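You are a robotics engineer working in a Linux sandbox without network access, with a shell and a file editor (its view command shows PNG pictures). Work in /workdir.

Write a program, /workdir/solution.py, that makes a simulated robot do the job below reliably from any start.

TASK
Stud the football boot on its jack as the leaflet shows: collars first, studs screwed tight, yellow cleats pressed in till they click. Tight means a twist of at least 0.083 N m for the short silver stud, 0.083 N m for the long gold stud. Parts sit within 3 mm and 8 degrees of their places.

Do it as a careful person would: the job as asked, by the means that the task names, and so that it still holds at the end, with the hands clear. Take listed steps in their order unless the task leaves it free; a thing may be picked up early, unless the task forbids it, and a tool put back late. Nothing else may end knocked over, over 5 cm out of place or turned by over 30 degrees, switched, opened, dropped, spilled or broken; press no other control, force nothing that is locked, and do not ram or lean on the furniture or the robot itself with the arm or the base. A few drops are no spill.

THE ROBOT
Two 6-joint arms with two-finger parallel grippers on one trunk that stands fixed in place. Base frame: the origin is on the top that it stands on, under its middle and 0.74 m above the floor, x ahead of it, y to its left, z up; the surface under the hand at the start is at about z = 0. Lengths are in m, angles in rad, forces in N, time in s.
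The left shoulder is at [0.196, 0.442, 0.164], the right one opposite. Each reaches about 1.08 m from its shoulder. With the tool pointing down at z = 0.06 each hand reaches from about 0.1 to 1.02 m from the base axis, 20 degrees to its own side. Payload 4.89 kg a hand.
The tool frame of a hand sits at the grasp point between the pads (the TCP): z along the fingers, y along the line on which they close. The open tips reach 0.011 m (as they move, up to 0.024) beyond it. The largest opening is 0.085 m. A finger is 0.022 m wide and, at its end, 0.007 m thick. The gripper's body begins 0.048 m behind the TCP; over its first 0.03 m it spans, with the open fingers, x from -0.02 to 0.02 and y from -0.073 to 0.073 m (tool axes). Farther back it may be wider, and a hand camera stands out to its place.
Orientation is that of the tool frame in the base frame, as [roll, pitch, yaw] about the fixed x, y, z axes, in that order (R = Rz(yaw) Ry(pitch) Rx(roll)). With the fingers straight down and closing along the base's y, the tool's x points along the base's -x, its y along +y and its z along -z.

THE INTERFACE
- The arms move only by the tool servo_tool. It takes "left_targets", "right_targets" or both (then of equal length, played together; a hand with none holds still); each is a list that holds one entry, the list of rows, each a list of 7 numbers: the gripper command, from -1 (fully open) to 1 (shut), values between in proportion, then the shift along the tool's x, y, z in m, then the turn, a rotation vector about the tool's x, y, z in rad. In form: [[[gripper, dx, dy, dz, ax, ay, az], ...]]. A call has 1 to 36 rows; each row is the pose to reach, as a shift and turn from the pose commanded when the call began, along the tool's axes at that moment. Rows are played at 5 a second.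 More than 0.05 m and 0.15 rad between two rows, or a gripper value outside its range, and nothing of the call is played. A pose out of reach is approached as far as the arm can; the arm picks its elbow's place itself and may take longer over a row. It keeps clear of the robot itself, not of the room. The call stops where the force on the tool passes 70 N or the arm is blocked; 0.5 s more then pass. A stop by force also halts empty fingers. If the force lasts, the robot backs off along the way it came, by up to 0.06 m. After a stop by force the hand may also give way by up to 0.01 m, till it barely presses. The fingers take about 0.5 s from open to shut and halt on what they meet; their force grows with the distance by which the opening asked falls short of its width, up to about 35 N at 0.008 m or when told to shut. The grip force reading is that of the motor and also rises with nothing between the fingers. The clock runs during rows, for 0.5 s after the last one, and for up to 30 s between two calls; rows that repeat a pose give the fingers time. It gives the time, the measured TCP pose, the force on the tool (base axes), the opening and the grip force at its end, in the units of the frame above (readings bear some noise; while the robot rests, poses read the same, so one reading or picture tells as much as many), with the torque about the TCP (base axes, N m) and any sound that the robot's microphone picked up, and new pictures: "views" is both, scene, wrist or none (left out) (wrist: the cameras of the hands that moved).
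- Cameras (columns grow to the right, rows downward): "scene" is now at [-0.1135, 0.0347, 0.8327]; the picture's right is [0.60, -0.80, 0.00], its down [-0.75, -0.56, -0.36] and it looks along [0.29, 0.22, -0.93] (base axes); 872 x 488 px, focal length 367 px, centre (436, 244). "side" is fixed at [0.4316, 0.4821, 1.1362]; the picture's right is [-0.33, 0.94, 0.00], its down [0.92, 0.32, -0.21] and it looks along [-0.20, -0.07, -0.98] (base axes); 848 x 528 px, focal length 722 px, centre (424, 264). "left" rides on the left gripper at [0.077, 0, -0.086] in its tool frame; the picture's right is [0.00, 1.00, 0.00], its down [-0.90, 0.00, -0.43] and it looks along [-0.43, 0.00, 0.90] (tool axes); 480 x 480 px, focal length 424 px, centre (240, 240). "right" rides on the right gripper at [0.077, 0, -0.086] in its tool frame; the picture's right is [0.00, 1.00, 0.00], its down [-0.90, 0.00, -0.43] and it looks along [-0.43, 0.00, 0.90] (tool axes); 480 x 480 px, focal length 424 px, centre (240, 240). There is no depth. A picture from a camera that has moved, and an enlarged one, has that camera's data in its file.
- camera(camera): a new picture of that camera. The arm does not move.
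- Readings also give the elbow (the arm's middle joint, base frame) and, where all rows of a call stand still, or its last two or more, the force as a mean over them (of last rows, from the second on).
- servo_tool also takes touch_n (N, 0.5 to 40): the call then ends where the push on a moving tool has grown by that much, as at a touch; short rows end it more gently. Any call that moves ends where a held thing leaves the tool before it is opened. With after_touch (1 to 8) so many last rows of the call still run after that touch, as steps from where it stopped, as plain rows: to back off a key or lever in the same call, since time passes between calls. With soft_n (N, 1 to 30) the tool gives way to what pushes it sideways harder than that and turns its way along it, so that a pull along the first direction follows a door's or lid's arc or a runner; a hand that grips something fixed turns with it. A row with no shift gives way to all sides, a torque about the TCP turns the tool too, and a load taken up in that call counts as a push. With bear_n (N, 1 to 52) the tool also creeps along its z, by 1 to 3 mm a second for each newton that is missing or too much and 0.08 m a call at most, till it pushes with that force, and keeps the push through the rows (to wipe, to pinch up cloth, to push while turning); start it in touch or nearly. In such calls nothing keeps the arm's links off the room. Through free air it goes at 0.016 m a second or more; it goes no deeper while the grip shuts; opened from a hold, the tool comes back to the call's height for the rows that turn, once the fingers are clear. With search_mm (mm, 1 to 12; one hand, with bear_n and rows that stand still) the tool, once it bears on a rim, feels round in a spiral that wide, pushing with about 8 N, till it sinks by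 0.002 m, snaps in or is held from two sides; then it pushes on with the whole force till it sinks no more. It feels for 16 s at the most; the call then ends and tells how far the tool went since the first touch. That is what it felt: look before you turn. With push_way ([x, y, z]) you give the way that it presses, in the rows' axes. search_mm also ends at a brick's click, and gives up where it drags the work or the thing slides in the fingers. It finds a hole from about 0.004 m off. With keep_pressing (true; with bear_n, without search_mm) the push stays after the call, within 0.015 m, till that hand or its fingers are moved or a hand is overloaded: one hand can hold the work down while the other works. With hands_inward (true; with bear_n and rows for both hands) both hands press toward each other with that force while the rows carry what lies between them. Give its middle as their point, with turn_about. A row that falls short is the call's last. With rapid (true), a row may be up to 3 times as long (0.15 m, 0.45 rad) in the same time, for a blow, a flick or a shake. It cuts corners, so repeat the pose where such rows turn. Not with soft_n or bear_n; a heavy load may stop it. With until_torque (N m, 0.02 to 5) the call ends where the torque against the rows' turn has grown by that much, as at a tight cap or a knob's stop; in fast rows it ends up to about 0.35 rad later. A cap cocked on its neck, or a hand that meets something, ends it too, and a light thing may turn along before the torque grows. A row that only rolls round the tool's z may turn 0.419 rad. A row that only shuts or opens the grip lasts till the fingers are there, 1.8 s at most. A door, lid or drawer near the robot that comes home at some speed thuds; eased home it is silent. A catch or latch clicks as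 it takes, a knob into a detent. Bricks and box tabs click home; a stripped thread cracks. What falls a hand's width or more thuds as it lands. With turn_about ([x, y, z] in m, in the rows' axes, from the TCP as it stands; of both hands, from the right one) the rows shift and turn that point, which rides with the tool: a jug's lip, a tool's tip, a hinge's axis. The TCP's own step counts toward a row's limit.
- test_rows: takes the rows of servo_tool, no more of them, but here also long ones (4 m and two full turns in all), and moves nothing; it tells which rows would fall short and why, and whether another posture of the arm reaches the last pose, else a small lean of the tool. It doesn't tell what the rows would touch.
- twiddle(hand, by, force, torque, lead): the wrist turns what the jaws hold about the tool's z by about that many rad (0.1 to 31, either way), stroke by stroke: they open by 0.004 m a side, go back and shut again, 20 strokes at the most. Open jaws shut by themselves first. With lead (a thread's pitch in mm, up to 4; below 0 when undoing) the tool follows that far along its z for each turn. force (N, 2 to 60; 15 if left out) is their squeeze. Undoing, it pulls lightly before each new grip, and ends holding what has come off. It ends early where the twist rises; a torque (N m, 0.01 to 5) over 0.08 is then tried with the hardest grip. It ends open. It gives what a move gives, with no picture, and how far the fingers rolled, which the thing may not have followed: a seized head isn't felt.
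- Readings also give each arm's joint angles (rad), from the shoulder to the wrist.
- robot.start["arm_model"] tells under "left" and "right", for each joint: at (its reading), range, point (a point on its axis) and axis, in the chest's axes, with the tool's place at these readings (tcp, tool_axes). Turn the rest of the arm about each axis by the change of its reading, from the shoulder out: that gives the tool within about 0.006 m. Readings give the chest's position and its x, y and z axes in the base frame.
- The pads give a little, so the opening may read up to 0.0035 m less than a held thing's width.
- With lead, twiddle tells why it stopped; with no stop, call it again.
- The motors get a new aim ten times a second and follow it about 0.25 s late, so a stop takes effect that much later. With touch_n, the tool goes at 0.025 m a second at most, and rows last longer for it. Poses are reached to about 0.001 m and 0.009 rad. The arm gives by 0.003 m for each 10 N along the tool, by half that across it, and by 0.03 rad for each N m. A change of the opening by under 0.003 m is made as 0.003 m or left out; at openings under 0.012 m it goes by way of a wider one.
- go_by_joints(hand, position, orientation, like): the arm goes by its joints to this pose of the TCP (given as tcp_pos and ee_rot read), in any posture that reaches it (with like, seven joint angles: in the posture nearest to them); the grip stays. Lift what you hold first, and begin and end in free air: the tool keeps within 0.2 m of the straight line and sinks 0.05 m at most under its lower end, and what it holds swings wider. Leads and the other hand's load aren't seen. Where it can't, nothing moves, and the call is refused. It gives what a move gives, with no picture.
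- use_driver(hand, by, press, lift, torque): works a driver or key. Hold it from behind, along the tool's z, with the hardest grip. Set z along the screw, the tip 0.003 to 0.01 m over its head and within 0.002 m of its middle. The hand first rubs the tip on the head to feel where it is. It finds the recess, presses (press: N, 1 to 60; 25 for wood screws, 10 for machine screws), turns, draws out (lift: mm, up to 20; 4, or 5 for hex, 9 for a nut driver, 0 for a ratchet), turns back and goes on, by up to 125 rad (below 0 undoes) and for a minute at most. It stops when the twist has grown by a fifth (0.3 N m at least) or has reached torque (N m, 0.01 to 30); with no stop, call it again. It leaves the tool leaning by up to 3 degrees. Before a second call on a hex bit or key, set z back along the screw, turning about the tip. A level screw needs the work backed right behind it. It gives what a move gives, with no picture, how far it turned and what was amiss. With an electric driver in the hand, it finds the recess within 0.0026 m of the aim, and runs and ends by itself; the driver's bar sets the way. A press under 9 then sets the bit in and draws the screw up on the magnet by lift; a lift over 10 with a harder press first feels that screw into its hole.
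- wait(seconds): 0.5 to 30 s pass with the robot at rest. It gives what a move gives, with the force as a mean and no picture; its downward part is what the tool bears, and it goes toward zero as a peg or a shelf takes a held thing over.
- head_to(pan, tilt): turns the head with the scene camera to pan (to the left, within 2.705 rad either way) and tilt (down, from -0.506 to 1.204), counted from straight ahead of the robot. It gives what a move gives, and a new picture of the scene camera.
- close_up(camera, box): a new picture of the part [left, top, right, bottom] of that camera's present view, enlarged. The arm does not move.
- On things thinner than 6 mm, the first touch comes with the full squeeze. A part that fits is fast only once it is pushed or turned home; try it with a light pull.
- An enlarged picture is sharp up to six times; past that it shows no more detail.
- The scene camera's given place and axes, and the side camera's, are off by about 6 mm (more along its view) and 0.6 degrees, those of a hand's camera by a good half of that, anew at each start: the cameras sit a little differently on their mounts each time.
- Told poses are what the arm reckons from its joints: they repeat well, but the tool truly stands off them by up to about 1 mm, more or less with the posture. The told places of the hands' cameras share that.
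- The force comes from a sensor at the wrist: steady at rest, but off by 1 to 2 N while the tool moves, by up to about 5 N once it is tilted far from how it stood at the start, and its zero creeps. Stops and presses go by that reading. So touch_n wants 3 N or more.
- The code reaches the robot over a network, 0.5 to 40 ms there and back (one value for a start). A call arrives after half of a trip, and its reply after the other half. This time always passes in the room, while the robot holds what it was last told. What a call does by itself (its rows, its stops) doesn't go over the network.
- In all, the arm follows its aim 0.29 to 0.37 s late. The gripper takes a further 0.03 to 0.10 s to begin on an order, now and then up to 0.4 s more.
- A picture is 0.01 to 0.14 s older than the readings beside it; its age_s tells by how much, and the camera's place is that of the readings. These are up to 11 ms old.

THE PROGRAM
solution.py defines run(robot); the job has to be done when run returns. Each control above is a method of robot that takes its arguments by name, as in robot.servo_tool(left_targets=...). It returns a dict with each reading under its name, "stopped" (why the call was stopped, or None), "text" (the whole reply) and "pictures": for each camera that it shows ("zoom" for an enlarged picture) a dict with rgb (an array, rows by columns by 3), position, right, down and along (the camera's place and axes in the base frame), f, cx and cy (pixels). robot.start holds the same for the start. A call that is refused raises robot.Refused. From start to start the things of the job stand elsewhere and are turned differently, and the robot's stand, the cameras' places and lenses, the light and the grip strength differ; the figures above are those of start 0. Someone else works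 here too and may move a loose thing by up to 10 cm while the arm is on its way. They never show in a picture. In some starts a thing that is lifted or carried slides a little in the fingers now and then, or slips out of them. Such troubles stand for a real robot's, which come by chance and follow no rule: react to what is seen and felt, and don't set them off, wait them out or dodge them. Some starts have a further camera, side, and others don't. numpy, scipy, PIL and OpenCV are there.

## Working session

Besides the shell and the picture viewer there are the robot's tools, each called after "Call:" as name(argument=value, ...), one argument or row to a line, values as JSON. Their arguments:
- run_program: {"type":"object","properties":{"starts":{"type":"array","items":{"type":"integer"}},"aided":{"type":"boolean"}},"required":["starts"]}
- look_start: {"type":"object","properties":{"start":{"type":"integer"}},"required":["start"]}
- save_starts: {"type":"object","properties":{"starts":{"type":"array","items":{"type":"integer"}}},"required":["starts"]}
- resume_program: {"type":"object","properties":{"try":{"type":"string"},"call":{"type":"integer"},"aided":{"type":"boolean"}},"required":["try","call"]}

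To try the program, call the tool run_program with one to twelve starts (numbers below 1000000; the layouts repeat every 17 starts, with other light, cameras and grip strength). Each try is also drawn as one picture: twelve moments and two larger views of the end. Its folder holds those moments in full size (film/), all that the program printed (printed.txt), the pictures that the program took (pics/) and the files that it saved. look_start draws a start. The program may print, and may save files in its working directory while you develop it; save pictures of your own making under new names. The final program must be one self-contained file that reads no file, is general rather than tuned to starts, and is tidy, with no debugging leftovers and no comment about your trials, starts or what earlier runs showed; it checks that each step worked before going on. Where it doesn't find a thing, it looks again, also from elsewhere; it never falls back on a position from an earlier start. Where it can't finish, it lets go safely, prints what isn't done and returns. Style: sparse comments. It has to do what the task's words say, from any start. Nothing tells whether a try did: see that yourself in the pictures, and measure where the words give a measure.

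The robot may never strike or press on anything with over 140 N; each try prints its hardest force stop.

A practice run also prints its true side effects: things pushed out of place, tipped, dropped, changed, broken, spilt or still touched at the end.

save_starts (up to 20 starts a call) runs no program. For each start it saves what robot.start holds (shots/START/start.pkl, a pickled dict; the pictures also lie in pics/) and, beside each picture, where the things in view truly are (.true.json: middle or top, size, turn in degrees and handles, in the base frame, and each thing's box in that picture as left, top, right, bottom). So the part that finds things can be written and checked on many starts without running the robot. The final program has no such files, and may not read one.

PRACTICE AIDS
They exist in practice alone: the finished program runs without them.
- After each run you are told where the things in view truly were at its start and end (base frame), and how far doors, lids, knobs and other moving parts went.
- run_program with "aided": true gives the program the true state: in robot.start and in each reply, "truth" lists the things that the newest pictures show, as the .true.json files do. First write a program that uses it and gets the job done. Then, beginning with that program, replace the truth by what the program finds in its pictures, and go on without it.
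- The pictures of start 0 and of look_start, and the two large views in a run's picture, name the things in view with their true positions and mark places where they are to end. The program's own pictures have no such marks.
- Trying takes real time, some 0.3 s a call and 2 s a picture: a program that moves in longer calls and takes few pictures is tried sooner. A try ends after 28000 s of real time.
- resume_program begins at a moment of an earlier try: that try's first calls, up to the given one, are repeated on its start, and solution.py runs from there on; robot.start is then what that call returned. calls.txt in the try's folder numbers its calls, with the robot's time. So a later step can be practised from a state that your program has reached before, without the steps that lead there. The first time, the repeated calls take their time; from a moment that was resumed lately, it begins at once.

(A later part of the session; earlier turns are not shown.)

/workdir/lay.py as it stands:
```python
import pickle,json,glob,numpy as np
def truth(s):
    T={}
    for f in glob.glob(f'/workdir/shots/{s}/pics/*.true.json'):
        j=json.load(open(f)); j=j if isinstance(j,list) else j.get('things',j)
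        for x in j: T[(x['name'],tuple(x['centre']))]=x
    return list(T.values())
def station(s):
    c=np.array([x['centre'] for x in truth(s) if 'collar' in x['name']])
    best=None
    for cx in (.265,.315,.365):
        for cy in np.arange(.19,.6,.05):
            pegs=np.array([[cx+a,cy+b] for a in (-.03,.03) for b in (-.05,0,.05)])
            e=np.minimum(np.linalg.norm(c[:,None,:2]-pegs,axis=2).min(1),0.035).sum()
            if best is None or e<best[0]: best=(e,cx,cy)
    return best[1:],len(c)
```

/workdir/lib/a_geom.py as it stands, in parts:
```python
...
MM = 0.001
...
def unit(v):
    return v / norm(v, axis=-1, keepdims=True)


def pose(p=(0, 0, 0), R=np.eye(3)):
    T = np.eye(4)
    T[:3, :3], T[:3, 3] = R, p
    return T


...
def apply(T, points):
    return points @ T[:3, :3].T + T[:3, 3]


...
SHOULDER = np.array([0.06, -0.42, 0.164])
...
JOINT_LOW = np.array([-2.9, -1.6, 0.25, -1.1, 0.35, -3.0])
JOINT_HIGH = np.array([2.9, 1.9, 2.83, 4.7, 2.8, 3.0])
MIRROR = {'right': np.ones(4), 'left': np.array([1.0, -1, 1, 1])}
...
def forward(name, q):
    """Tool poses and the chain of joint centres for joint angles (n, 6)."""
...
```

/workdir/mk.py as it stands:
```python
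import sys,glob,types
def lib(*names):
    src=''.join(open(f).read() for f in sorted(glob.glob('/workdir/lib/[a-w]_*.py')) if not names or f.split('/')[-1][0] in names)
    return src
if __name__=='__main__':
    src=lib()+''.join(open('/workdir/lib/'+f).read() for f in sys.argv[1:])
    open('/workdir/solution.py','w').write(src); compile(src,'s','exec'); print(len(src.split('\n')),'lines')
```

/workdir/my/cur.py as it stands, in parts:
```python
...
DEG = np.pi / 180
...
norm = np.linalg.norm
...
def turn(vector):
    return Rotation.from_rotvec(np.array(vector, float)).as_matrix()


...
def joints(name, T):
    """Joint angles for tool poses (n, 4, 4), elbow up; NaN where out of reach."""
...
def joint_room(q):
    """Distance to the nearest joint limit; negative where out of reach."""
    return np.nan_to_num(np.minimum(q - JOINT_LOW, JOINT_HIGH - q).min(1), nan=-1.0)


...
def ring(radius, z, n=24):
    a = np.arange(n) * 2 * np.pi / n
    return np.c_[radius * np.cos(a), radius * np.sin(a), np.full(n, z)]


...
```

```bash
cd /workdir && cat lib/x_survey.py lib/x_boot.py ms.py ft.py; ls shots shots/0 shots/0/pics; cat shots/0/pics/000_scene.true.json | head -c 2500
```

```text
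def run(robot):
    log = []; t0 = time.time()
    L, R = H(robot, 'left', log), H(robot, 'right', log)
    cx, cy = station(robot.start['truth']); holder = np.array([cx+0.03, cy-0.48, 0.016]); boot = np.array([cx+0.04, cy-0.23, 0.118])
    for h in (L, R):
        h.line(pose([*h.cmd[:2, 3], 0.45], h.cmd[:3, :3])); h.swing(PARK[h.name])
    for h, ys, ds in ((R, (-0.40, -0.14), (-0.36, -0.1)), (L, (0.16, 0.36), (0.16, 0.42))):
        for y in ys:
            for dy, dz in ((0, 0), (0.06, 0), (0, 0.06)):
                h.cam((0.26, y+dy, 0.62+dz), down(0, -3*DEG)); h.shot('stereo')
        for x, y in ((0.22, ds[0]), (0.22, ds[1]), (0.45, ds[1]), (0.45, ds[0])):
            if h.cam((x, y, 0.47), down(0, 22*DEG if x < .3 else 8*DEG)):
                h.shot('scan')
                for u, v in ((0, 0), (220, 0), (0, 220), (220, 220)): h.shot('tile', (u, v, u+260, v+260))
        h.cam((0.3, ds[0], 0.47), down(0, 10*DEG))
        h.aim(holder, down(0, 0), 0.40); h.aim(holder, down(0, 0), 0.25); h.shot('holder')
        h.shot('finger', (0, 280, 160, 440)); h.shot('finger', (320, 280, 480, 440))
        h.grip(0); h.shot('finger', (160, 270, 320, 430)); h.grip(0.085)
        for yaw, tilt, d in ((0, -15, 0.2), (70, 5, 0.2), (-70, 5, 0.2), (0, 15, 0.2)):
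            if h.aim(holder, down(yaw*DEG, tilt*DEG), d): h.shot('holder')
        h.aim(holder, down(0, 0), 0.42)
        h.aim(boot, down(0, 0), 0.32); h.shot('boot')
        h.aim(boot + 0.04*X, down(0, 12*DEG), 0.32); h.shot('boot')
        h.line(pose([*h.cmd[:2, 3], 0.45], h.cmd[:3, :3])); h.swing(PARK[h.name])
        print(h.name, h.r['time'], time.time()-t0)
    pickle.dump(dict(log=log, station=(cx, cy), truth=robot.start['truth']), open('log.pkl', 'wb'))

def run(robot):
    log = []
    L, R = H(robot, 'left', log), H(robot, 'right', log)
    cx, cy = station(robot.start['truth']); holder = np.array([cx+0.03, cy-0.48, 0.016]); boot = np.array([cx+0.04, cy-0.24, 0.118])
    for h in (L, R):
        h.line(pose([*h.cmd[:2, 3], 0.45], h.cmd[:3, :3])); h.swing(PARK[h.name])
    def fingers(h):
        h.shot('holder'); h.shot('finger', (0, 280, 160, 440)); h.shot('finger', (320, 280, 480, 440))
        h.grip(0); h.shot('finger', (160, 270, 320, 430)); h.grip(0.085)
    h = R
    h.cam((0.3, -0.2, 0.47), down(0, 10*DEG)); h.aim(holder, down(0, 0), 0.40); h.aim(holder, down(0, 0), 0.25); fingers(h)
    h.aim(holder, down(0, 0), 0.4)
    for P, yaw, tilt, d in ((boot-.05*Y, 0, 0, .25), (boot+.06*Y, 0, 0, .25), (boot-.05*Y, 90, 0, .25), (boot-.05*Y, 90, -20, .25), (boot-.06*Y-.04*Z, 90, -40, .27), (boot-.06*Y-.05*Z, 80, -52, .27), (boot-.06*Y-.05*Z, 45, -50, .25)):
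        if h.aim(P, down(yaw*DEG, tilt*DEG), d): h.shot('boot')
    h.line(shifted(h.cmd, .2*Z)); h.swing(PARK[h.name])
    h = L
    h.cam((0.3, 0.2, 0.47), down(0, 10*DEG)); h.aim(holder, down(0, 0), 0.40); h.aim(holder, down(0, 0), 0.25); fingers(h)
    h.aim(holder, down(0, 0), 0.42)
    for P, yaw, tilt, d in ((boot, 0, 22, .34), (boot+.03*X, 0, 30, .3), (boot, 0, 0, .34), (boot-.04*Z, -10, -25, .28), (boot-.05*Z-.04*Y, -30, -48, .25), (boot-.05*Z, -40, -48, .25)):
        if h.aim(P, down(yaw*DEG, tilt*DEG), d): h.shot('boot')
    h.line(shifted(h.cmd, .25*Z)); h.swing(pose((0.4, 0.42, 0.3), down()))
    pickle.dump(dict(log=log, station=(cx, cy), truth=robot.start['truth']), open('log.pkl', 'wb'))
    for yaw in (-90, 0, 90):
      for tilt in (-15, 0, 15):
        out = []
        for r in (0.16, 0.18, 0.2, 0.22, 0.24, 0.26, 0.28):
            T = pose((0.06+r, 0.42, 0.035), down(yaw*DEG, tilt*DEG)); rows = []
            for W in (shifted(T, .1*Z), T):
                D = inverse(h.cmd) @ W; rows.append([float(x) for x in (0.3, *D[:3, 3], *turn_of(D[:3, :3]))])
            a = robot.test_rows(left_targets=[rows]); q = joints('left', [T])[0]
            out.append('%.2f:%s' % (q[2], 'ok' if 'every row' in a['text'] else a['text'].split('(row')[-1][4:32]))
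        print(yaw, tilt, out)
    print(a)
from dl import *
import fc2
def rect(v,o,xr,yr,res,grid,ex=X,ey=Y):
    xs=np.arange(xr[0],xr[1],res);ys=np.arange(yr[0],yr[1],res)
    P=o+(xs[:,None,None]*ex+ys[None,:,None]*ey)*MM
    im=sample(v.rgb,v.project(P)).copy(); o2=im.copy()
    for x in np.arange(np.ceil(xr[0]/grid)*grid,xr[1],grid):
        i=int(round((x-xr[0])/res));cv2.line(o2,(0,i),(len(ys),i),(0,255,255),1)
        for m in (im,o2): cv2.putText(m,'%g'%x,(1,i-1),0,0.38,(255,0,0),1)
    for y in np.arange(np.ceil(yr[0]/grid)*grid,yr[1],grid):
        i=int(round((y-yr[0])/res));cv2.line(o2,(i,0),(i,len(xs)),(0,255,255),1)
        for m in (im,o2): cv2.putText(m,'%g'%y,(i+1,10),0,0.38,(255,0,0),1)
    return cv2.addWeighted(im,.75,o2,.25,0)
if __name__=='__main__':
    d=data('012_start13'); m={h:fc2.calib(d,h)[0] for h in ('right','left')}
    V=[view(e,m[e['hand']]) for e in d['log'] if e['tag']=='boot']
    cx,cy=d['station']; o=np.array([cx+.04,cy-.23,0])
    INS=Solid([[ring(4.6,-3.6),ring(3.8,0)]],rims=[(ring(2.65,0),Z)],step=.4)
    for W in ([V[i] for i in (0,1,2,3)],[V[i] for i in (7,8,9,10)]):
      for p in ((-21,-86),(22,-86),(-26,-36),(26,-36),(-18,74),(17,74)):
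        T=refine([(INS,v) for v in W],pose(o+[p[0]*MM,p[1]*MM,.1218]),[.003,.003,.003,0,0,0],reaches=(3,2,2,1.5))
        print(((T[:3,3]-o)/MM).round(2),np.round([match(INS,T,v) for v in W],2))
      SL=Outline([oblong(13,5,0)],step=.4)
      for p in ((0,-116),(0,-61)):
        T=refine([(SL,v) for v in W],pose(o+[p[0]*MM,p[1]*MM,.118]),[.003,.003,.003,0,0,.05],reaches=(3,2,2,1.5))
        print(((T[:3,3]-o)/MM).round(2),turn_of(T[:3,:3])[2]/DEG,np.round([match(SL,T,v) for v in W],2))
    a=rect(V[7],o+.118*Z,(-65,65),(-150,150),.25,10)
    b=rect(V[9],o+.010*Z,(-65,65),(-150,150),.25,10)
    c=rect(V[11],o,(0,130),(-150,150),.25,10,ex=Z)
    sheet([a,b,c],'a.png',1)
from dl import *
import json,time
def jv(f):
    d=json.load(open(f+'.json')); return View(cv2.imread(f+'.png')[:,:,::-1].copy(),pose(d['position'],np.c_[d['right'],d['down'],d['along']]),d['f'],(d['cx']-.5,d['cy']-.5))
if __name__=='__main__':
  R='runs/004_start4/pics/'; S8,S13=stud_shape(8),stud_shape(13); ims=[]
  side=turn(90*DEG*X)
  for f,sh,z,base,mid in (('003',S13,6.5,side,3),('006',CLEAT_SHAPE,4,side,3),('008',CLEAT_SHAPE,4,side,3),('013',CLEAT_SHAPE,4,side,3),('017',S8,6.5,side,0),('038',COLLAR_SHAPE,8,np.eye(3),0),('044',COLLAR_SHAPE,16,np.eye(3),0),('042',COLLAR_SHAPE,13,turn(30*DEG*X),0)):
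    v=jv(R+f+'_zoom'); t=time.time(); c=v.on_level((240,240) if f!='042' else (330,240),z*MM)
    w=v.around(c,.024,.3*MM)
    P=[pose(c,turn(a*DEG*Z)@base)@pose(-mid*MM*Z) for a in range(0,360,6)]
    r=search(sh,P,w,25); T=slid(r[0][1],w,r[0][2]); t=time.time()-t
    T=refine([(sh,w)],T,[.005,.005,.005,.05,.05,.2])
    T=refine([(sh,v)],T,[.005,.005,.005,.05,.05,.2],reaches=(8,5,3,2))
    print(f,'%.2f'%t,[round(x[0],2) for x in r],'%.2f'%match(sh,T,v),T[:3,3]/MM,np.degrees(np.arcsin(T[2,:3])).round(1))
    ims.append(draw(v,[(sh,T,(0,0,255))],2))
  sheet(ims,'a.png',4,.5)
shots:
0
1
10
11
12
13
14
15
16
2
3
4
5
6
7
8
9

shots/0:
pics
start.pkl

shots/0/pics:
000_left.json
000_left.png
000_left.true.json
000_right.json
000_right.png
000_right.true.json
000_scene.json
000_scene.png
000_scene.true.json
000_side.json
000_side.png
000_side.true.json
{"time_s": 0.0, "things": [{"name": "red stud collar", "centre": [0.286, 0.404, 0.016], "size": [0.02, 0.019, 0.007], "yaw": -81.0, "tilt": 30, "foot_top_z": [0.007, 0.025], "box": [411, 164, 418, 170]}, {"name": "red stud collar", "centre": [0.306, 0.453, 0.012], "size": [0.02, 0.019, 0.007], "yaw": -93.0, "tilt": 0, "foot_top_z": [0.008, 0.015], "box": [401, 150, 408, 157]}, {"name": "red stud collar", "centre": [0.285, 0.49, 0.02], "size": [0.02, 0.019, 0.007], "yaw": -90.0, "tilt": 0, "foot_top_z": [0.016, 0.023]}, {"name": "red stud collar", "centre": [0.345, 0.39, 0.02], "size": [0.02, 0.019, 0.007], "yaw": -90.0, "tilt": 0, "foot_top_z": [0.016, 0.023], "box": [428, 150, 436, 157]}, {"name": "red stud collar", "centre": [0.345, 0.44, 0.02], "size": [0.02, 0.019, 0.007], "yaw": -90.0, "tilt": 0, "foot_top_z": [0.016, 0.023], "box": [413, 141, 421, 148]}, {"name": "red stud collar", "centre": [0.345, 0.49, 0.02], "size": [0.02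, 0.019, 0.007], "yaw": -90.0, "tilt": 0, "foot_top_z": [0.016, 0.023]}, {"name": "short silver stud", "centre": [0.235, 0.091, 0.006], "size": [0.013, 0.015, 0.022], "yaw": 105.0, "tilt": 90, "foot_top_z": [0.0, 0.013], "box": [500, 247, 509, 253]}, {"name": "short silver stud", "centre": [0.136, -0.002, 0.006], "size": [0.013, 0.015, 0.022], "yaw": -148.0, "tilt": 90, "foot_top_z": [0.0, 0.013], "box": [512, 300, 519, 310]}, {"name": "short silver stud", "centre": [0.468, -0.047, 0.006], "size": [0.013, 0.015, 0.022], "yaw": 132.0, "tilt": 90, "foot_top_z": [0.0, 0.013], "box": [597, 206, 606, 212]}, {"name": "short silver stud", "centre": [0.461, 0.07, 0.006], "size": [0.013, 0.015, 0.022], "yaw": -128.0, "tilt": 90, "foot_top_z": [0.0, 0.013], "box": [555, 183, 561, 191]}, {"name": "long gold stud", "centre": [0.184, -0.067, 0.006], "size": [0.013, 0.015, 0.027], "yaw": 13.0, "tilt": 90, "foot_top_z": [0.0, 0.013], "box": [548, 299, 556, 310]}, {"name": "long gold stud", "centre": [0.269, 0.183, 0.006], "size": [0.013, 0.015, 0.027], "yaw": -58.0, "tilt": 90, "foot_top_z": [0.0, 0.013], "box": [475, 216, 486, 222]}, {"name": "yellow cleat", "centre": [0.304, 0.138, 0.004], "size": [0.008, 0.02, 0.018], "yaw": -119.0, "tilt": 91, "foot_top_z": [0.0, 0.009], "box": [499, 214, 508, 222]}, {"name": "yellow cleat", "centre": [0.418, 0.098, 0.004], "size": [0.008, 0.02, 0.018], "yaw": -178.0, "tilt": 91, "foot_top_z": [0.0, 0.009]}, {"name": "leaflet", "centre": [0.589, 0.199, 0.133], "size": [0.42, 0.193, 0.265], "yaw": -90.0, "ti
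```

View /workdir/start0/pics/000_scene.png

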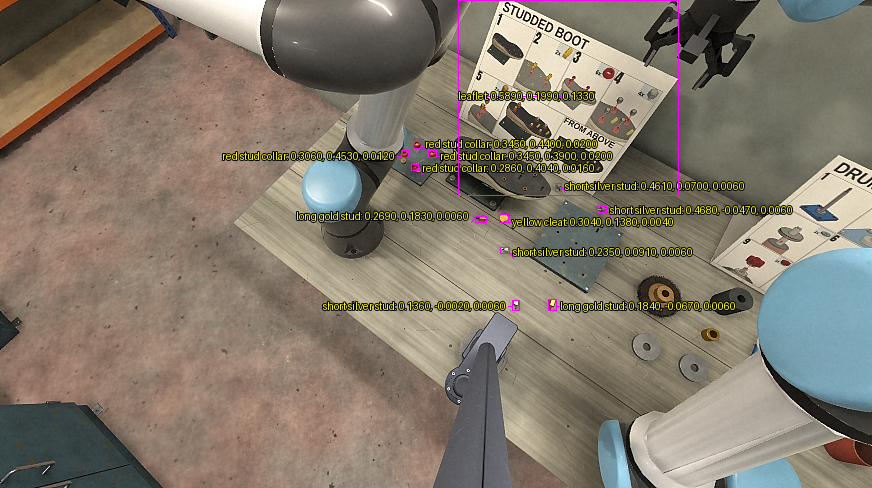

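View /workdir/start0/pics/000_side.png

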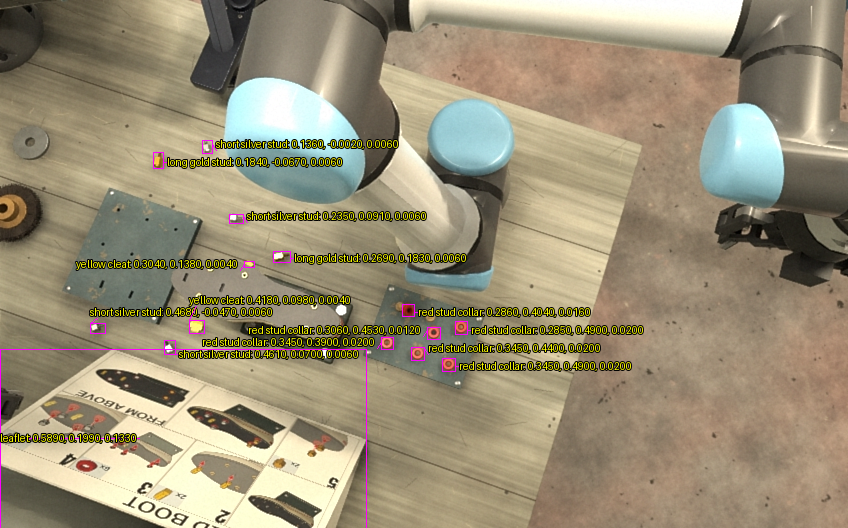

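```bash
cd /workdir && ls my pics src runs/002_start4/pics runs/003_start4/pics | head -120
```

```text
my:
a.png
b.png
ba.pkl
cur.py
cv.pkl
cz.pkl
scenes0.png
scenes1.png
scenes2.png

pics:

runs/002_start4/pics:
000_left.json
000_left.png
000_right.json
000_right.png
000_scene.json
000_scene.png
000_side.json
000_side.png
001_zoom.json
001_zoom.png
002_zoom.json
002_zoom.png
003_zoom.json
003_zoom.png
004_zoom.json
004_zoom.png
005_zoom.json
005_zoom.png
006_zoom.json
006_zoom.png
007_zoom.json
007_zoom.png
008_zoom.json
008_zoom.png

runs/003_start4/pics:
000_left.json
000_left.png
000_right.json
000_right.png
000_scene.json
000_scene.png
000_side.json
000_side.png
001_right.json
001_right.png
002_right.json
002_right.png
003_right.json
003_right.png
005_right.json
005_right.png
007_right.json
007_right.png
008_right.json
008_right.png
010_right.json
010_right.png
011_zoom.json
011_zoom.png
014_right.json
014_right.png
015_right.json
015_right.png
016_right.json
016_right.png
018_right.json
018_right.png
019_right.json
019_right.png
019_scene.json
019_scene.png
021_right.json
021_right.png
022_zoom.json
022_zoom.png
023_right.json
023_right.png
023_scene.json
023_scene.png
024_zoom.json
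024_zoom.png
025_left.json
025_left.png
025_scene.json
025_scene.png
027_left.json
027_left.png

src:
base0.py
base1.py
e1.py
e2.py
e3.py
e4.py
kin0.py
```

```bash
cd /workdir && python3 -c "
import cv2,numpy as np
ims=[cv2.resize(cv2.imread(f'runs/002_start4/pics/00{i}_zoom.png'),(400,260)) for i in range(1,9)]
cv2.imwrite('my/a.png',np.vstack([np.hstack(ims[:4]),np.hstack(ims[4:])]))"
```

```text
(no output)
```

View /workdir/my/a.png

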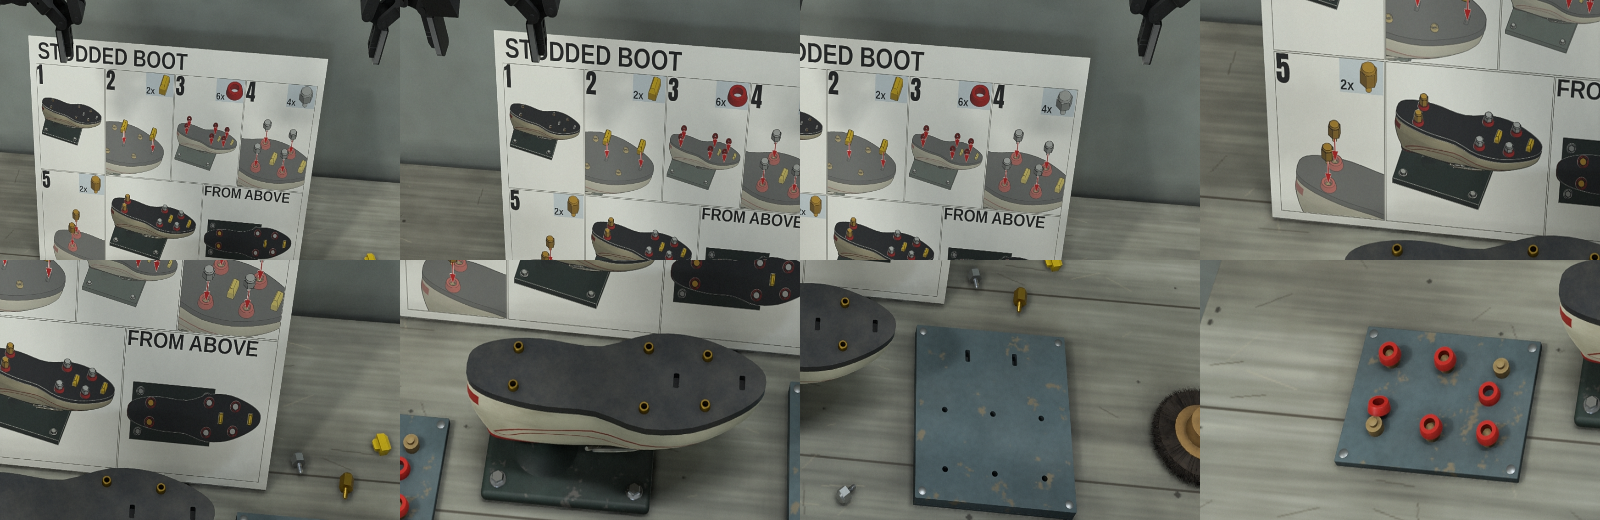

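```bash
cd /workdir && sed -i 's/JOINT_HIGH = np.array(\[2.9, 1.9, 2.83/JOINT_HIGH = np.array([2.9, 1.9, 2.77/' lib/a_geom.py && cat > lib/d_space.py <<'EOF'


# --------------------------------------------------------------- obstacles

WAYS = unit(np.array([d for d in itertools.product(range(-2, 3), repeat=3) if np.gcd.reduce(d) == 1], float))
FAR = 0.03


class Block:
    """A convex obstacle: the hull of some corners, grown by a margin."""

    def __init__(self, corners, T=np.eye(4), margin=0.0):
        hull = ConvexHull(corners)
        corners = apply(T, hull.points[hull.vertices])
        normals = np.unique(np.vstack([WAYS, hull.equations[:, :3]]).round(4), axis=0) @ T[:3, :3].T
        self.normals, self.offsets = np.float32(normals.T), np.float32((corners @ normals.T).max(0) + margin)
        self.low, self.high = corners.min(0) - margin, corners.max(0) + margin

    def distance(self, points):
        return (np.float32(points) @ self.normals - self.offsets).max(-1)

    def hides(self, points, eye):
        start = points @ self.normals - self.offsets
        t = -start / ((eye - points) @ self.normals + 1e-12)
        entering = eye @ self.normals - self.offsets < start
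        return np.where(entering, t, 0).max(1).clip(0) < np.where(entering, 1, t).min(1)


def box(x, y, z):
    return np.array(list(itertools.product(x, y, z)), float) * MM


def drum(radius, low, high, n=12):
    return np.vstack([ring(radius, low, n), ring(radius, high, n)]) * MM


def rod(a, b, radius):
    return Block(np.vstack([end + radius * WAYS[::3] for end in (a, b)]), margin=0.1 * radius)


def room(blocks, balls):
    """For each set of balls (n, m, 4): its least clearance, and how crowded it is."""
    least, crowding = np.full(len(balls), FAR), np.zeros(len(balls))
    points, radii = balls[..., :3], balls[..., 3]
    low, high = points - radii[..., None] - FAR, points + radii[..., None] + FAR
    lowest, highest = low.min((0, 1)), high.max((0, 1))
    for block in blocks:
        if (lowest > block.high).any() or (highest < block.low).any():
            continue
        near = ((low < block.high) & (high > block.low)).all(-1)
        clear = np.full(near.shape, FAR)
        clear[near] = block.distance(points[near]) - radii[near]
        least = np.minimum(least, clear.min(1))
        for group in (clear[:, :PAD_BALLS], clear[:, PAD_BALLS:]):
            crowding += np.exp(-group.min(1).clip(0) / (4 * MM))
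    return least, crowding


def tip_of(width):
    """How far the fingertips reach beyond the TCP at this opening."""
    return np.sqrt(0.057 ** 2 - (width / 2 - 0.0054) ** 2) - 0.0326


PAD_BALLS = 40


def gripper_balls(width):
    """The gripper as balls (x, y, z, radius) in the tool frame, the pads first."""
    w, tip = width / 2 / MM, tip_of(width) / MM
    pad = [(x, w + y, tip, 0) for x in (-11, 0, 11) for y in (0, 7)] + [(x, w + 3.5, tip - 8, 0) for x in (-11, 11)]
    pad += [(x, w + 3.5, tip - z, 3.8) for x in (-7.2, 0, 7.2) for z in (3.8, 12, 22, 32)]
    side = [(x, w + 13.5, tip - 6, 0.5) for x in (-7.5, 7.5)]
    side += [(0, w + 6 + 18 * t, tip - 14 - 35 * t, 8.5) for t in np.linspace(0, 1, 5)]
    side += [(0, (w + 24) * (1 - t) + (56 + 0.2 * w) * t, -26 - 42 * t, 11) for t in np.linspace(0.2, 1, 5)]
    side += [(x, (w + 6) * (1 - t) + 12 * t, tip - 64 - 20 * t, 12) for x in (-8, 8) for t in (0, 1)]
    side += [(0, 27, -78, 22), (-46, 8, -90, 12), (-46, 8, -112, 12), (-55, 17, -80, 2), (18, 17, -106, 16),
             (-18, 17, -106, 16)]
    middle = [(0, 0, -76, 24), (81, 0, -98, 26), (50, 0, -112, 20), (0, 0, -120, 40), (0, 0, -150, 42)]
    flip = np.array([1, -1, 1, 1])
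    return np.vstack([pad, pad * flip, side, side * flip, middle]) * MM


LINK_BALLS = [(0, 0.5, 70), (0, 0.75, 65), (1, 0, 75), (1, 1, 70), (2, 0.25, 55), (2, 0.5, 50), (2, 0.75, 50),
              (3, 0, 62), (3, 0.5, 50), (4, 0, 62), (4, 0.5, 50), (5, 0, 62), (5, 0.6, 48)]


def arm_balls(name, q, tool):
    """The tool's balls and the arm's, in the base frame, for joint angles (n, 6)."""
    T, chain = forward(name, np.nan_to_num(q))
    link, share, radius = np.array(LINK_BALLS).T
    link = link.astype(int)
    centres = np.concatenate([tool[:, :3] @ T[:, :3, :3].transpose(0, 2, 1) + T[:, None, :3, 3],
                              chain[:, link] + share[:, None] * (chain[:, link + 1] - chain[:, link])], 1)
    radii = np.broadcast_to(np.r_[tool[:, 3], radius * MM], centres.shape[:2])
    return np.dstack([centres, radii])


TABLE = Block(box((-900, 1500), (-1500, 1500), (-500, 0)))
TRUNK = [Block(drum(52, 0, 80)), Block(box((-140, 78), (-25, 25), (80, 108))),
         rod(np.array([0, 0, 0.1]), np.array([-0.08, 0, 0.85]), 0.03),
         *[Block(drum(80, 0, 235), pose(SHOULDER * MIRROR[name][:3] * [1, 1, 0])) for name in MIRROR]]
EOF
cat > lib/e_fixtures.py <<'EOF'


# ---------------------------------------------------------------- fixtures
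# Sizes in mm, in each fixture's own frame, which lies on the bench.

HOLDER_TOP, TRAY_TOP, PEG_TOP, SOLE, INSERT_TOP = 16, 8, 16, 118, 122.1
HOLES = [(x, y, HOLDER_TOP) for x in (-60, 0) for y in (-50, 0, 50)]
HOLDER_SLOTS = [(60, y, HOLDER_TOP) for y in (-25, 25)]
PEGS = [(x, y, PEG_TOP) for x in (-30, 30) for y in (-50, 0, 50)]
FRONT = [(-20.2, -86, SOLE), (22.8, -86, SOLE), (-26.2, -36.2, SOLE), (26.2, -36.2, SOLE)]
HEEL = [(-17.1, 74.2, SOLE), (17.1, 74.2, SOLE)]
SOLE_SLOTS = [(3.2, -116.3, SOLE), (0.9, -61.2, SOLE)]
# Sections of the boot from toe to heel: y, the sole's two edges, the lowest point.
LAST = np.array([(-137, -2, 10, 100), (-130, -14, 21, 88), (-120, -21, 28, 80), (-100, -32, 37, 70),
                 (-80, -39, 41, 64), (-60, -42, 42, 56), (-40, -42, 41, 49), (-20, -37, 34, 43), (0, -32, 27, 37),
                 (20, -31, 25, 37), (60, -29, 28, 38), (80, -27, 26, 38), (100, -20, 19, 40), (110, -11, 11, 42),
                 (114, -3, 3, 44)], float)


def holder_blocks(T):
    return [Block(box((-90, 90), (-80, 80), (0, HOLDER_TOP)), T)]


def tray_blocks(T):
    pegs = [Block(drum(r, 0, z), T @ pose((x * MM, y * MM, 0))) for x, y, _ in PEGS for r, z in ((7, PEG_TOP), (3.5, 21))]
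    return [Block(box((-60, 60), (-80, 80), (0, TRAY_TOP)), T), *pegs]


def boot_blocks(T):
    def section(y, a, b, low):
        waist, inset = 0.4 * SOLE + 0.6 * low, 0.2 * (b - a)
        return [(a, y, SOLE), (b, y, SOLE), (a - 1, y, waist), (b + 1, y, waist), (a + inset, y, low), (b - inset, y, low)]

    upper = [Block(np.vstack([section(*s) for s in LAST[i:j]]) * MM, T) for i, j in ((0, 4), (3, 8), (7, 10), (9, 15))]
    bolts = [Block(drum(9, 0, 19), T @ pose((x * MM, y * MM, 0))) for x in (-35, 35) for y in (-30, 97)]
    return [*upper, *bolts, Block(box((-51, 51), (-45, 108), (0, 11)), T),
            Block(drum(25, 0, 45), T @ pose((0, 55 * MM, 0)))]
EOF
python3 - <<'EOF'
import sys; sys.path.insert(0,'/workdir')
import lay
for s in (0,3,7):
    print(s, lay.station(s))
    for x in lay.truth(s):
        if 'collar' not in x['name']: print('  ',{k:v for k,v in x.items() if k not in('box',)})
    break
import collections
print(collections.Counter((x['name'],tuple(x['size'])) for s in range(17) for x in lay.truth(s)))
EOF
```

```text
0 ((0.315, np.float64(0.43999999999999995)), 6)
   {'name': 'short silver stud', 'centre': [0.235, 0.091, 0.006], 'size': [0.013, 0.015, 0.022], 'yaw': 105.0, 'tilt': 90, 'foot_top_z': [0.0, 0.013]}
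   {'name': 'short silver stud', 'centre': [0.136, -0.002, 0.006], 'size': [0.013, 0.015, 0.022], 'yaw': -148.0, 'tilt': 90, 'foot_top_z': [0.0, 0.013]}
   {'name': 'short silver stud', 'centre': [0.468, -0.047, 0.006], 'size': [0.013, 0.015, 0.022], 'yaw': 132.0, 'tilt': 90, 'foot_top_z': [0.0, 0.013]}
   {'name': 'short silver stud', 'centre': [0.461, 0.07, 0.006], 'size': [0.013, 0.015, 0.022], 'yaw': -128.0, 'tilt': 90, 'foot_top_z': [0.0, 0.013]}
   {'name': 'long gold stud', 'centre': [0.184, -0.067, 0.006], 'size': [0.013, 0.015, 0.027], 'yaw': 13.0, 'tilt': 90, 'foot_top_z': [0.0, 0.013]}
   {'name': 'long gold stud', 'centre': [0.269, 0.183, 0.006], 'size': [0.013, 0.015, 0.027], 'yaw': -58.0, 'tilt': 90, 'foot_top_z': [0.0, 0.013]}
   {'name': 'yellow cleat', 'centre': [0.304, 0.138, 0.004], 'size': [0.008, 0.02, 0.018], 'yaw': -119.0, 'tilt': 91, 'foot_top_z': [0.0, 0.009]}
   {'name': 'yellow cleat', 'centre': [0.418, 0.098, 0.004], 'size': [0.008, 0.02, 0.018], 'yaw': -178.0, 'tilt': 91, 'foot_top_z': [0.0, 0.009]}
   {'name': 'leaflet', 'centre': [0.589, 0.199, 0.133], 'size': [0.42, 0.193, 0.265], 'yaw': -90.0, 'tilt': 0, 'foot_top_z': [0.0, 0.265]}
Counter({('red stud collar', (0.02, 0.019, 0.007)): 102, ('short silver stud', (0.013, 0.015, 0.022)): 67, ('long gold stud', (0.013, 0.015, 0.027)): 34, ('yellow cleat', (0.008, 0.02, 0.018)): 34, ('leaflet', (0.42, 0.193, 0.265)): 13, ('small brush wheel', (0.098, 0.098, 0.034)): 10, ('steel flange', (0.058, 0.058, 0.008)): 1, ('rubber drum', (0.05, 0.05, 0.06)): 1})
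```

```bash
cd /workdir && sed -i "s/np.degrees(np.arcsin(T\[2,:3\])).round(1))/np.degrees(np.arcsin(T[2,:3])).round(1),'capdir',np.degrees(np.arctan2(T[1,2],T[0,2])).round(0))/" ft.py && python3 ft.py && python3 - <<'EOF'
import sys; sys.path.insert(0,'/workdir')
import lay,numpy as np
for x in lay.truth(4):
    if 'collar' not in x['name']: print('  ',x['name'],x['centre'],x['yaw'],x['tilt'])
for s in range(17):
    (cx,cy),n=lay.station(s)
    print(s,cx,round(cy,2),[(x['name'][:5],round(x['centre'][0]-cx-.03,3),round(x['centre'][1]-cy+.48,3),x['yaw']) for x in lay.truth(s) if x['name'] in('leaflet','small brush wheel')],[(x['name'],x['tilt'],x['centre'][2]) for x in lay.truth(s) if ('stud' in x['name'] or 'cleat' in x['name']) and 'collar' not in x['name'] and (abs(x['tilt']-90)>3 or x['centre'][2]>.008)],[x['tilt'] for x in lay.truth(s) if 'collar' in x['name'] and x['tilt']>1])
EOF
```

```text
003 0.08 [0.82, 0.77, 0.67] 0.84 [ 528.6411 -221.8254    1.5641] [ 0.3 89.  -0.9] capdir -8.0
006 0.07 [0.76, 0.71, 0.64] 0.80 [ 584.9853 -260.1912   -0.8489] [ 1.5 87.9  1.5] capdir -77.0
008 0.07 [0.73, 0.66, 0.6] 0.74 [ 584.3182 -259.9646    5.2373] [-0.6 89.2 -0.5] capdir -77.0
013 0.07 [0.81, 0.78, 0.74] 0.77 [ 578.8435 -259.6132    4.5205] [-0.3 89.1  0.9] capdir -76.0
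017 0.08 [0.6, 0.59, 0.57] 0.61 [ 257.3229 -205.75      2.7435] [-0.4 87.8 -2.2] capdir -115.0
038 0.06 [0.92, 0.92, 0.92] 0.92 [371.7975 247.8436   9.2257] [-0.  -0.1 89.9] capdir 128.0
044 0.06 [0.88, 0.88, 0.88] 0.90 [396.3144 339.0678  15.028 ] [-0.1 -0.4 89.6] capdir 106.0
042 0.06 [0.84, 0.82, 0.81] 0.90 [351.2482 339.6267  11.4685] [ 0.7 26.4 63.6] capdir -4.0
   short silver stud [0.256, -0.21, 0.006] 65.0 90
   short silver stud [0.243, 0.053, 0.006] -64.0 90
   short silver stud [0.308, -0.042, 0.006] -49.0 90
   short silver stud [0.551, -0.177, 0.006] -169.0 90
   long gold stud [0.19, 0.082, 0.006] 112.0 90
   long gold stud [0.53, -0.226, 0.006] -8.0 90
   yellow cleat [0.584, -0.267, 0.004] -77.0 91
   yellow cleat [0.471, -0.033, 0.004] 162.0 91
   leaflet [0.619, 0.067, 0.133] -91.0 0
   small brush wheel [0.395, -0.405, 0.017] -90.0 0
0 0.315 0.44 [('leafl', 0.244, np.float64(0.239), -90.0)] [] [30]
1 0.365 0.49 [('leafl', 0.24, np.float64(0.224), -90.0), ('small', 0.0, np.float64(-0.215), -90.0)] [] []
2 0.315 0.49 [('leafl', 0.246, np.float64(0.232), -89.0), ('small', -0.0, np.float64(-0.215), -90.0)] [] [30, 27]
3 0.315 0.24 [('leafl', 0.243, np.float64(0.259), -88.0)] [] [33]
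4 0.365 0.29 [('leafl', 0.224, np.float64(0.257), -91.0), ('small', 0.0, np.float64(-0.215), -90.0)] [] [26]
5 0.315 0.54 [('small', -0.0, np.float64(-0.215), -90.0)] [] [32, 31]
6 0.315 0.44 [('leafl', 0.245, np.float64(0.259), -89.0)] [] []
7 0.315 0.24 [('leafl', 0.219, np.float64(0.336), -93.0)] [] [29]
8 0.365 0.39 [('leafl', 0.191, np.float64(0.328), -97.0)] [] [31, 34]
9 0.365 0.44 [('leafl', 0.226, np.float64(0.232), -94.0), ('small', 0.0, np.float64(-0.215), -90.0)] [] [33]
10 0.365 0.54 [('small', 0.0, np.float64(-0.215), -90.0)] [('yellow cleat', 0, 0.019)] [32, 33, 31]
11 0.365 0.54 [('small', 0.0, np.float64(-0.215), -90.0)] [] [28]
12 0.265 0.39 [('leafl', 0.236, np.float64(0.242), -89.0)] [] []
13 0.365 0.34 [('leafl', 0.244, np.float64(0.24), -90.0), ('small', 0.0, np.float64(-0.215), -90.0)] [] [29, 29, 33]
14 0.265 0.39 [('leafl', 0.248, np.float64(0.241), -89.0)] [] []
15 0.365 0.34 [('leafl', 0.202, np.float64(0.365), -88.0), ('small', 0.0, np.float64(-0.215), -90.0)] [] [33]
16 0.365 0.49 [('small', 0.0, np.float64(-0.215), -90.0)] [] []
```

```bash
cd /workdir && cat > feas.py <<'EOF'
from dl import *
import lay,time
def lying_grasps(kind):
    h,top,width={'s':(6.5,8,15),'g':(6.5,13,15),'c':(4,8,20)}[kind]
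    out=[]
    for th in (-60,-50,-40,-30,-20,-10,0,10,20,30,35,40,45,50,55,60,65):
        a=abs(th)*DEG; 
        s0={'s':3.2,'g':6.5,'c':5}[kind] if th>=0 else 0
        corner=min(s0+(h-1)/np.tan(a+1e-9),top/2+11*np.cos(a))
        ty,tz=1-h+11*np.sin(a),corner-11*np.cos(a)
        if th<0: tz=top-tz
        z=-np.array([0,np.cos(th*DEG),np.sin(th*DEG)])
        for f in (1,-1):
            out.append((th,f,pose(np.array([0,ty,tz])*MM-tip_of(width*MM)*z,np.c_[np.cross(f*X,z),f*X,z])))
    return out,width
def costs(name,P,tool,blocks):
    q=joints(name,P); least,cr=room(blocks,arm_balls(name,q,tool)); jr=joint_room(q)
    return np.where((least>0)&(jr>0),cr,np.inf),least,jr
def world(s):
    (cx,cy),n=lay.station(s); T=lay.truth(s); H=pose((cx+.03,cy-.48,0)); B=pose((cx+.04,cy-.23,0))
    bl=[TABLE,*TRUNK,*holder_blocks(H),*boot_blocks(B),*tray_blocks(pose((cx,cy,0)))]
    L=[x for x in T if x['name']=='leaflet']; c,yaw=(L[0]['centre'],L[0]['yaw']) if L else ((cx+.03+.23,cy-.48+.25),-90)
    bl.append(Block(np.vstack([box((-96.5,96.5),(-210,210),(0,)),box((-2,2),(-210,210),(265,))]),pose((c[0],c[1],0),turn((yaw+90)*DEG*Z)),.004))
    bl.append(Block(np.vstack([box((-96.5,96.5),(-210,210),(0,)),box((-2,2),(-210,210),(265,))]),pose((cx+.03+.24,cy-.48-.42,0)),.004))
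    bl.append(Block(drum(50,0,35),H@pose((0,-.215,0)),.004)); bl.append(Block(box((340,900),(-1500,1500),(0,900)),H))
    parts=[]
    for x in T:
        k={'short silver stud':'s','long gold stud':'g','yellow cleat':'c'}.get(x['name'])
        if k and x['tilt']>80 and not any(norm(np.array(x['centre'])-p[1])<.005 for p in parts): parts.append((k,np.array(x['centre']),x['yaw']))
    return H,B,bl,parts
if __name__=='__main__':
  t=time.time(); n=0
  for s in range(17):
    H,B,bl,parts=world(s); out=[]
    for i,(k,c,yaw) in enumerate(parts):
        others=[Block(drum(13,0,13),pose((p[1][0],p[1][1],0))) for j,p in enumerate(parts) if j!=i]
        G,w=lying_grasps(k)
        for sg in (0,180):
            R=turn((yaw+sg+90)*DEG*Z)@turn(90*DEG*X); T=pose((c[0],c[1],{'c':.004}.get(k,.0065)),R)@pose(-{'s':.2,'g':2.7,'c':3}[k]*MM*Z)
            P=np.array([T@g[2] for g in G]); ok=np.zeros(len(G),bool)
            for h in MIRROR: ok|=np.isfinite(costs(h,P,gripper_balls((w+8)*MM),bl+others)[0])
            th=sorted({g[0] for g,o in zip(G,ok) if o}); n+=1
            if not any(x>=(50 if k=='c' else 30) for x in th): out.append((k,'abs',c[:2].round(2).tolist(),'boot',((c-B[:3,3])[:2]/MM).round().tolist(),int(yaw+sg+180)%360-180,th))
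    print(s,len(parts),'relay',sum(1 for o in out if o[-1]),[o for o in out if len(o[-1])<2])
  print(n,time.time()-t)
EOF
python3 feas.py
```

```text
0 8 relay 6 [('c', 'abs', [0.42, 0.1], 'boot', [63.0, -112.0], -178, [-20]), ('c', 'abs', [0.42, 0.1], 'boot', [63.0, -112.0], 2, [20])]
1 8 relay 4 [('c', 'abs', [0.5, 0.21], 'boot', [93.0, -53.0], -109, []), ('c', 'abs', [0.5, 0.21], 'boot', [93.0, -53.0], 71, [-60])]
2 8 relay 5 [('c', 'abs', [0.42, 0.18], 'boot', [60.0, -82.0], 32, [20]), ('c', 'abs', [0.42, 0.18], 'boot', [60.0, -82.0], -148, [])]
3 7 relay 2 [('g', 'abs', [0.35, -0.38], 'boot', [-8.0, -391.0], 13, []), ('g', 'abs', [0.35, -0.38], 'boot', [-8.0, -391.0], -167, []), ('g', 'abs', [0.27, -0.04], 'boot', [-82.0, -54.0], 94, [-60]), ('c', 'abs', [0.44, -0.04], 'boot', [81.0, -55.0], -164, []), ('c', 'abs', [0.44, -0.04], 'boot', [81.0, -55.0], 16, [])]
4 8 relay 3 [('s', 'abs', [0.55, -0.18], 'boot', [146.0, -237.0], 11, []), ('c', 'abs', [0.47, -0.03], 'boot', [66.0, -93.0], 162, []), ('c', 'abs', [0.47, -0.03], 'boot', [66.0, -93.0], -18, [])]
5 8 relay 5 [('s', 'abs', [0.51, 0.06], 'boot', [155.0, -248.0], -178, []), ('s', 'abs', [0.51, 0.06], 'boot', [155.0, -248.0], 2, []), ('s', 'abs', [0.44, 0.19], 'boot', [88.0, -123.0], -139, [-10]), ('s', 'abs', [0.44, 0.19], 'boot', [88.0, -123.0], 41, []), ('g', 'abs', [0.41, 0.24], 'boot', [54.0, -75.0], -12, []), ('g', 'abs', [0.41, 0.24], 'boot', [54.0, -75.0], 168, [-20]), ('c', 'abs', [0.4, 0.19], 'boot', [42.0, -124.0], 17, []), ('c', 'abs', [0.46, 0.3], 'boot', [100.0, -11.0], 95, []), ('c', 'abs', [0.46, 0.3], 'boot', [100.0, -11.0], -85, [])]
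6 8 relay 3 [('g', 'abs', [0.4, 0.09], 'boot', [48.0, -118.0], 58, [-50]), ('g', 'abs', [0.59, -0.05], 'boot', [233.0, -259.0], -27, []), ('g', 'abs', [0.59, -0.05], 'boot', [233.0, -259.0], 153, []), ('c', 'abs', [0.45, 0.03], 'boot', [95.0, -176.0], 79, []), ('c', 'abs', [0.45, 0.03], 'boot', [95.0, -176.0], -101, [])]
7 8 relay 5 [('s', 'abs', [0.42, -0.42], 'boot', [68.0, -434.0], -72, [])]
8 8 relay 5 [('s', 'abs', [0.36, -0.19], 'boot', [-50.0, -349.0], 73, [-20])]
9 8 relay 6 [('s', 'abs', [0.34, 0.17], 'boot', [-65.0, -40.0], -17, []), ('g', 'abs', [0.47, 0.1], 'boot', [61.0, -112.0], 61, [-50]), ('c', 'abs', [0.5, -0.06], 'boot', [98.0, -265.0], -155, [])]
10 7 relay 3 [('s', 'abs', [0.63, 0.06], 'boot', [227.0, -255.0], -31, []), ('s', 'abs', [0.63, 0.06], 'boot', [227.0, -255.0], 149, []), ('c', 'abs', [0.58, 0.1], 'boot', [173.0, -210.0], 150, []), ('c', 'abs', [0.58, 0.1], 'boot', [173.0, -210.0], -30, [])]
11 8 relay 4 [('s', 'abs', [0.5, 0.26], 'boot', [96.0, -45.0], -65, []), ('s', 'abs', [0.5, 0.26], 'boot', [96.0, -45.0], 115, []), ('c', 'abs', [0.6, 0.09], 'boot', [190.0, -221.0], 57, []), ('c', 'abs', [0.6, 0.09], 'boot', [190.0, -221.0], -123, []), ('c', 'abs', [0.5, 0.08], 'boot', [100.0, -229.0], -49, []), ('c', 'abs', [0.5, 0.08], 'boot', [100.0, -229.0], 131, [])]
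12 8 relay 8 [('s', 'abs', [0.39, 0.18], 'boot', [89.0, 22.0], -113, []), ('s', 'abs', [0.39, 0.18], 'boot', [89.0, 22.0], 67, []), ('g', 'abs', [0.52, -0.09], 'boot', [214.0, -253.0], 95, [-30]), ('g', 'abs', [0.38, 0.1], 'boot', [72.0, -65.0], -173, []), ('g', 'abs', [0.38, 0.1], 'boot', [72.0, -65.0], 7, []), ('c', 'abs', [0.37, 0.04], 'boot', [69.0, -123.0], 29, [20]), ('c', 'abs', [0.37, 0.04], 'boot', [69.0, -123.0], -151, [-20])]
13 8 relay 8 [('c', 'abs', [0.48, 0.06], 'boot', [76.0, -45.0], 92, [-60])]
14 8 relay 5 [('s', 'abs', [0.57, -0.11], 'boot', [263.0, -268.0], -180, []), ('s', 'abs', [0.57, -0.11], 'boot', [263.0, -268.0], 0, []), ('g', 'abs', [0.35, 0.04], 'boot', [46.0, -118.0], 159, [-20]), ('g', 'abs', [0.35, 0.04], 'boot', [46.0, -118.0], -21, [20]), ('c', 'abs', [0.37, 0.14], 'boot', [66.0, -20.0], -165, []), ('c', 'abs', [0.37, 0.14], 'boot', [66.0, -20.0], 15, []), ('c', 'abs', [0.41, 0.01], 'boot', [102.0, -147.0], -179, [10]), ('c', 'abs', [0.41, 0.01], 'boot', [102.0, -147.0], 1, [])]
15 8 relay 6 [('s', 'abs', [0.61, -0.05], 'boot', [207.0, -156.0], 16, [-40])]
16 8 relay 3 [('c', 'abs', [0.49, 0.2], 'boot', [85.0, -60.0], -166, []), ('c', 'abs', [0.49, 0.2], 'boot', [85.0, -60.0], 14, [])]
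268 4.0624308586120605
```

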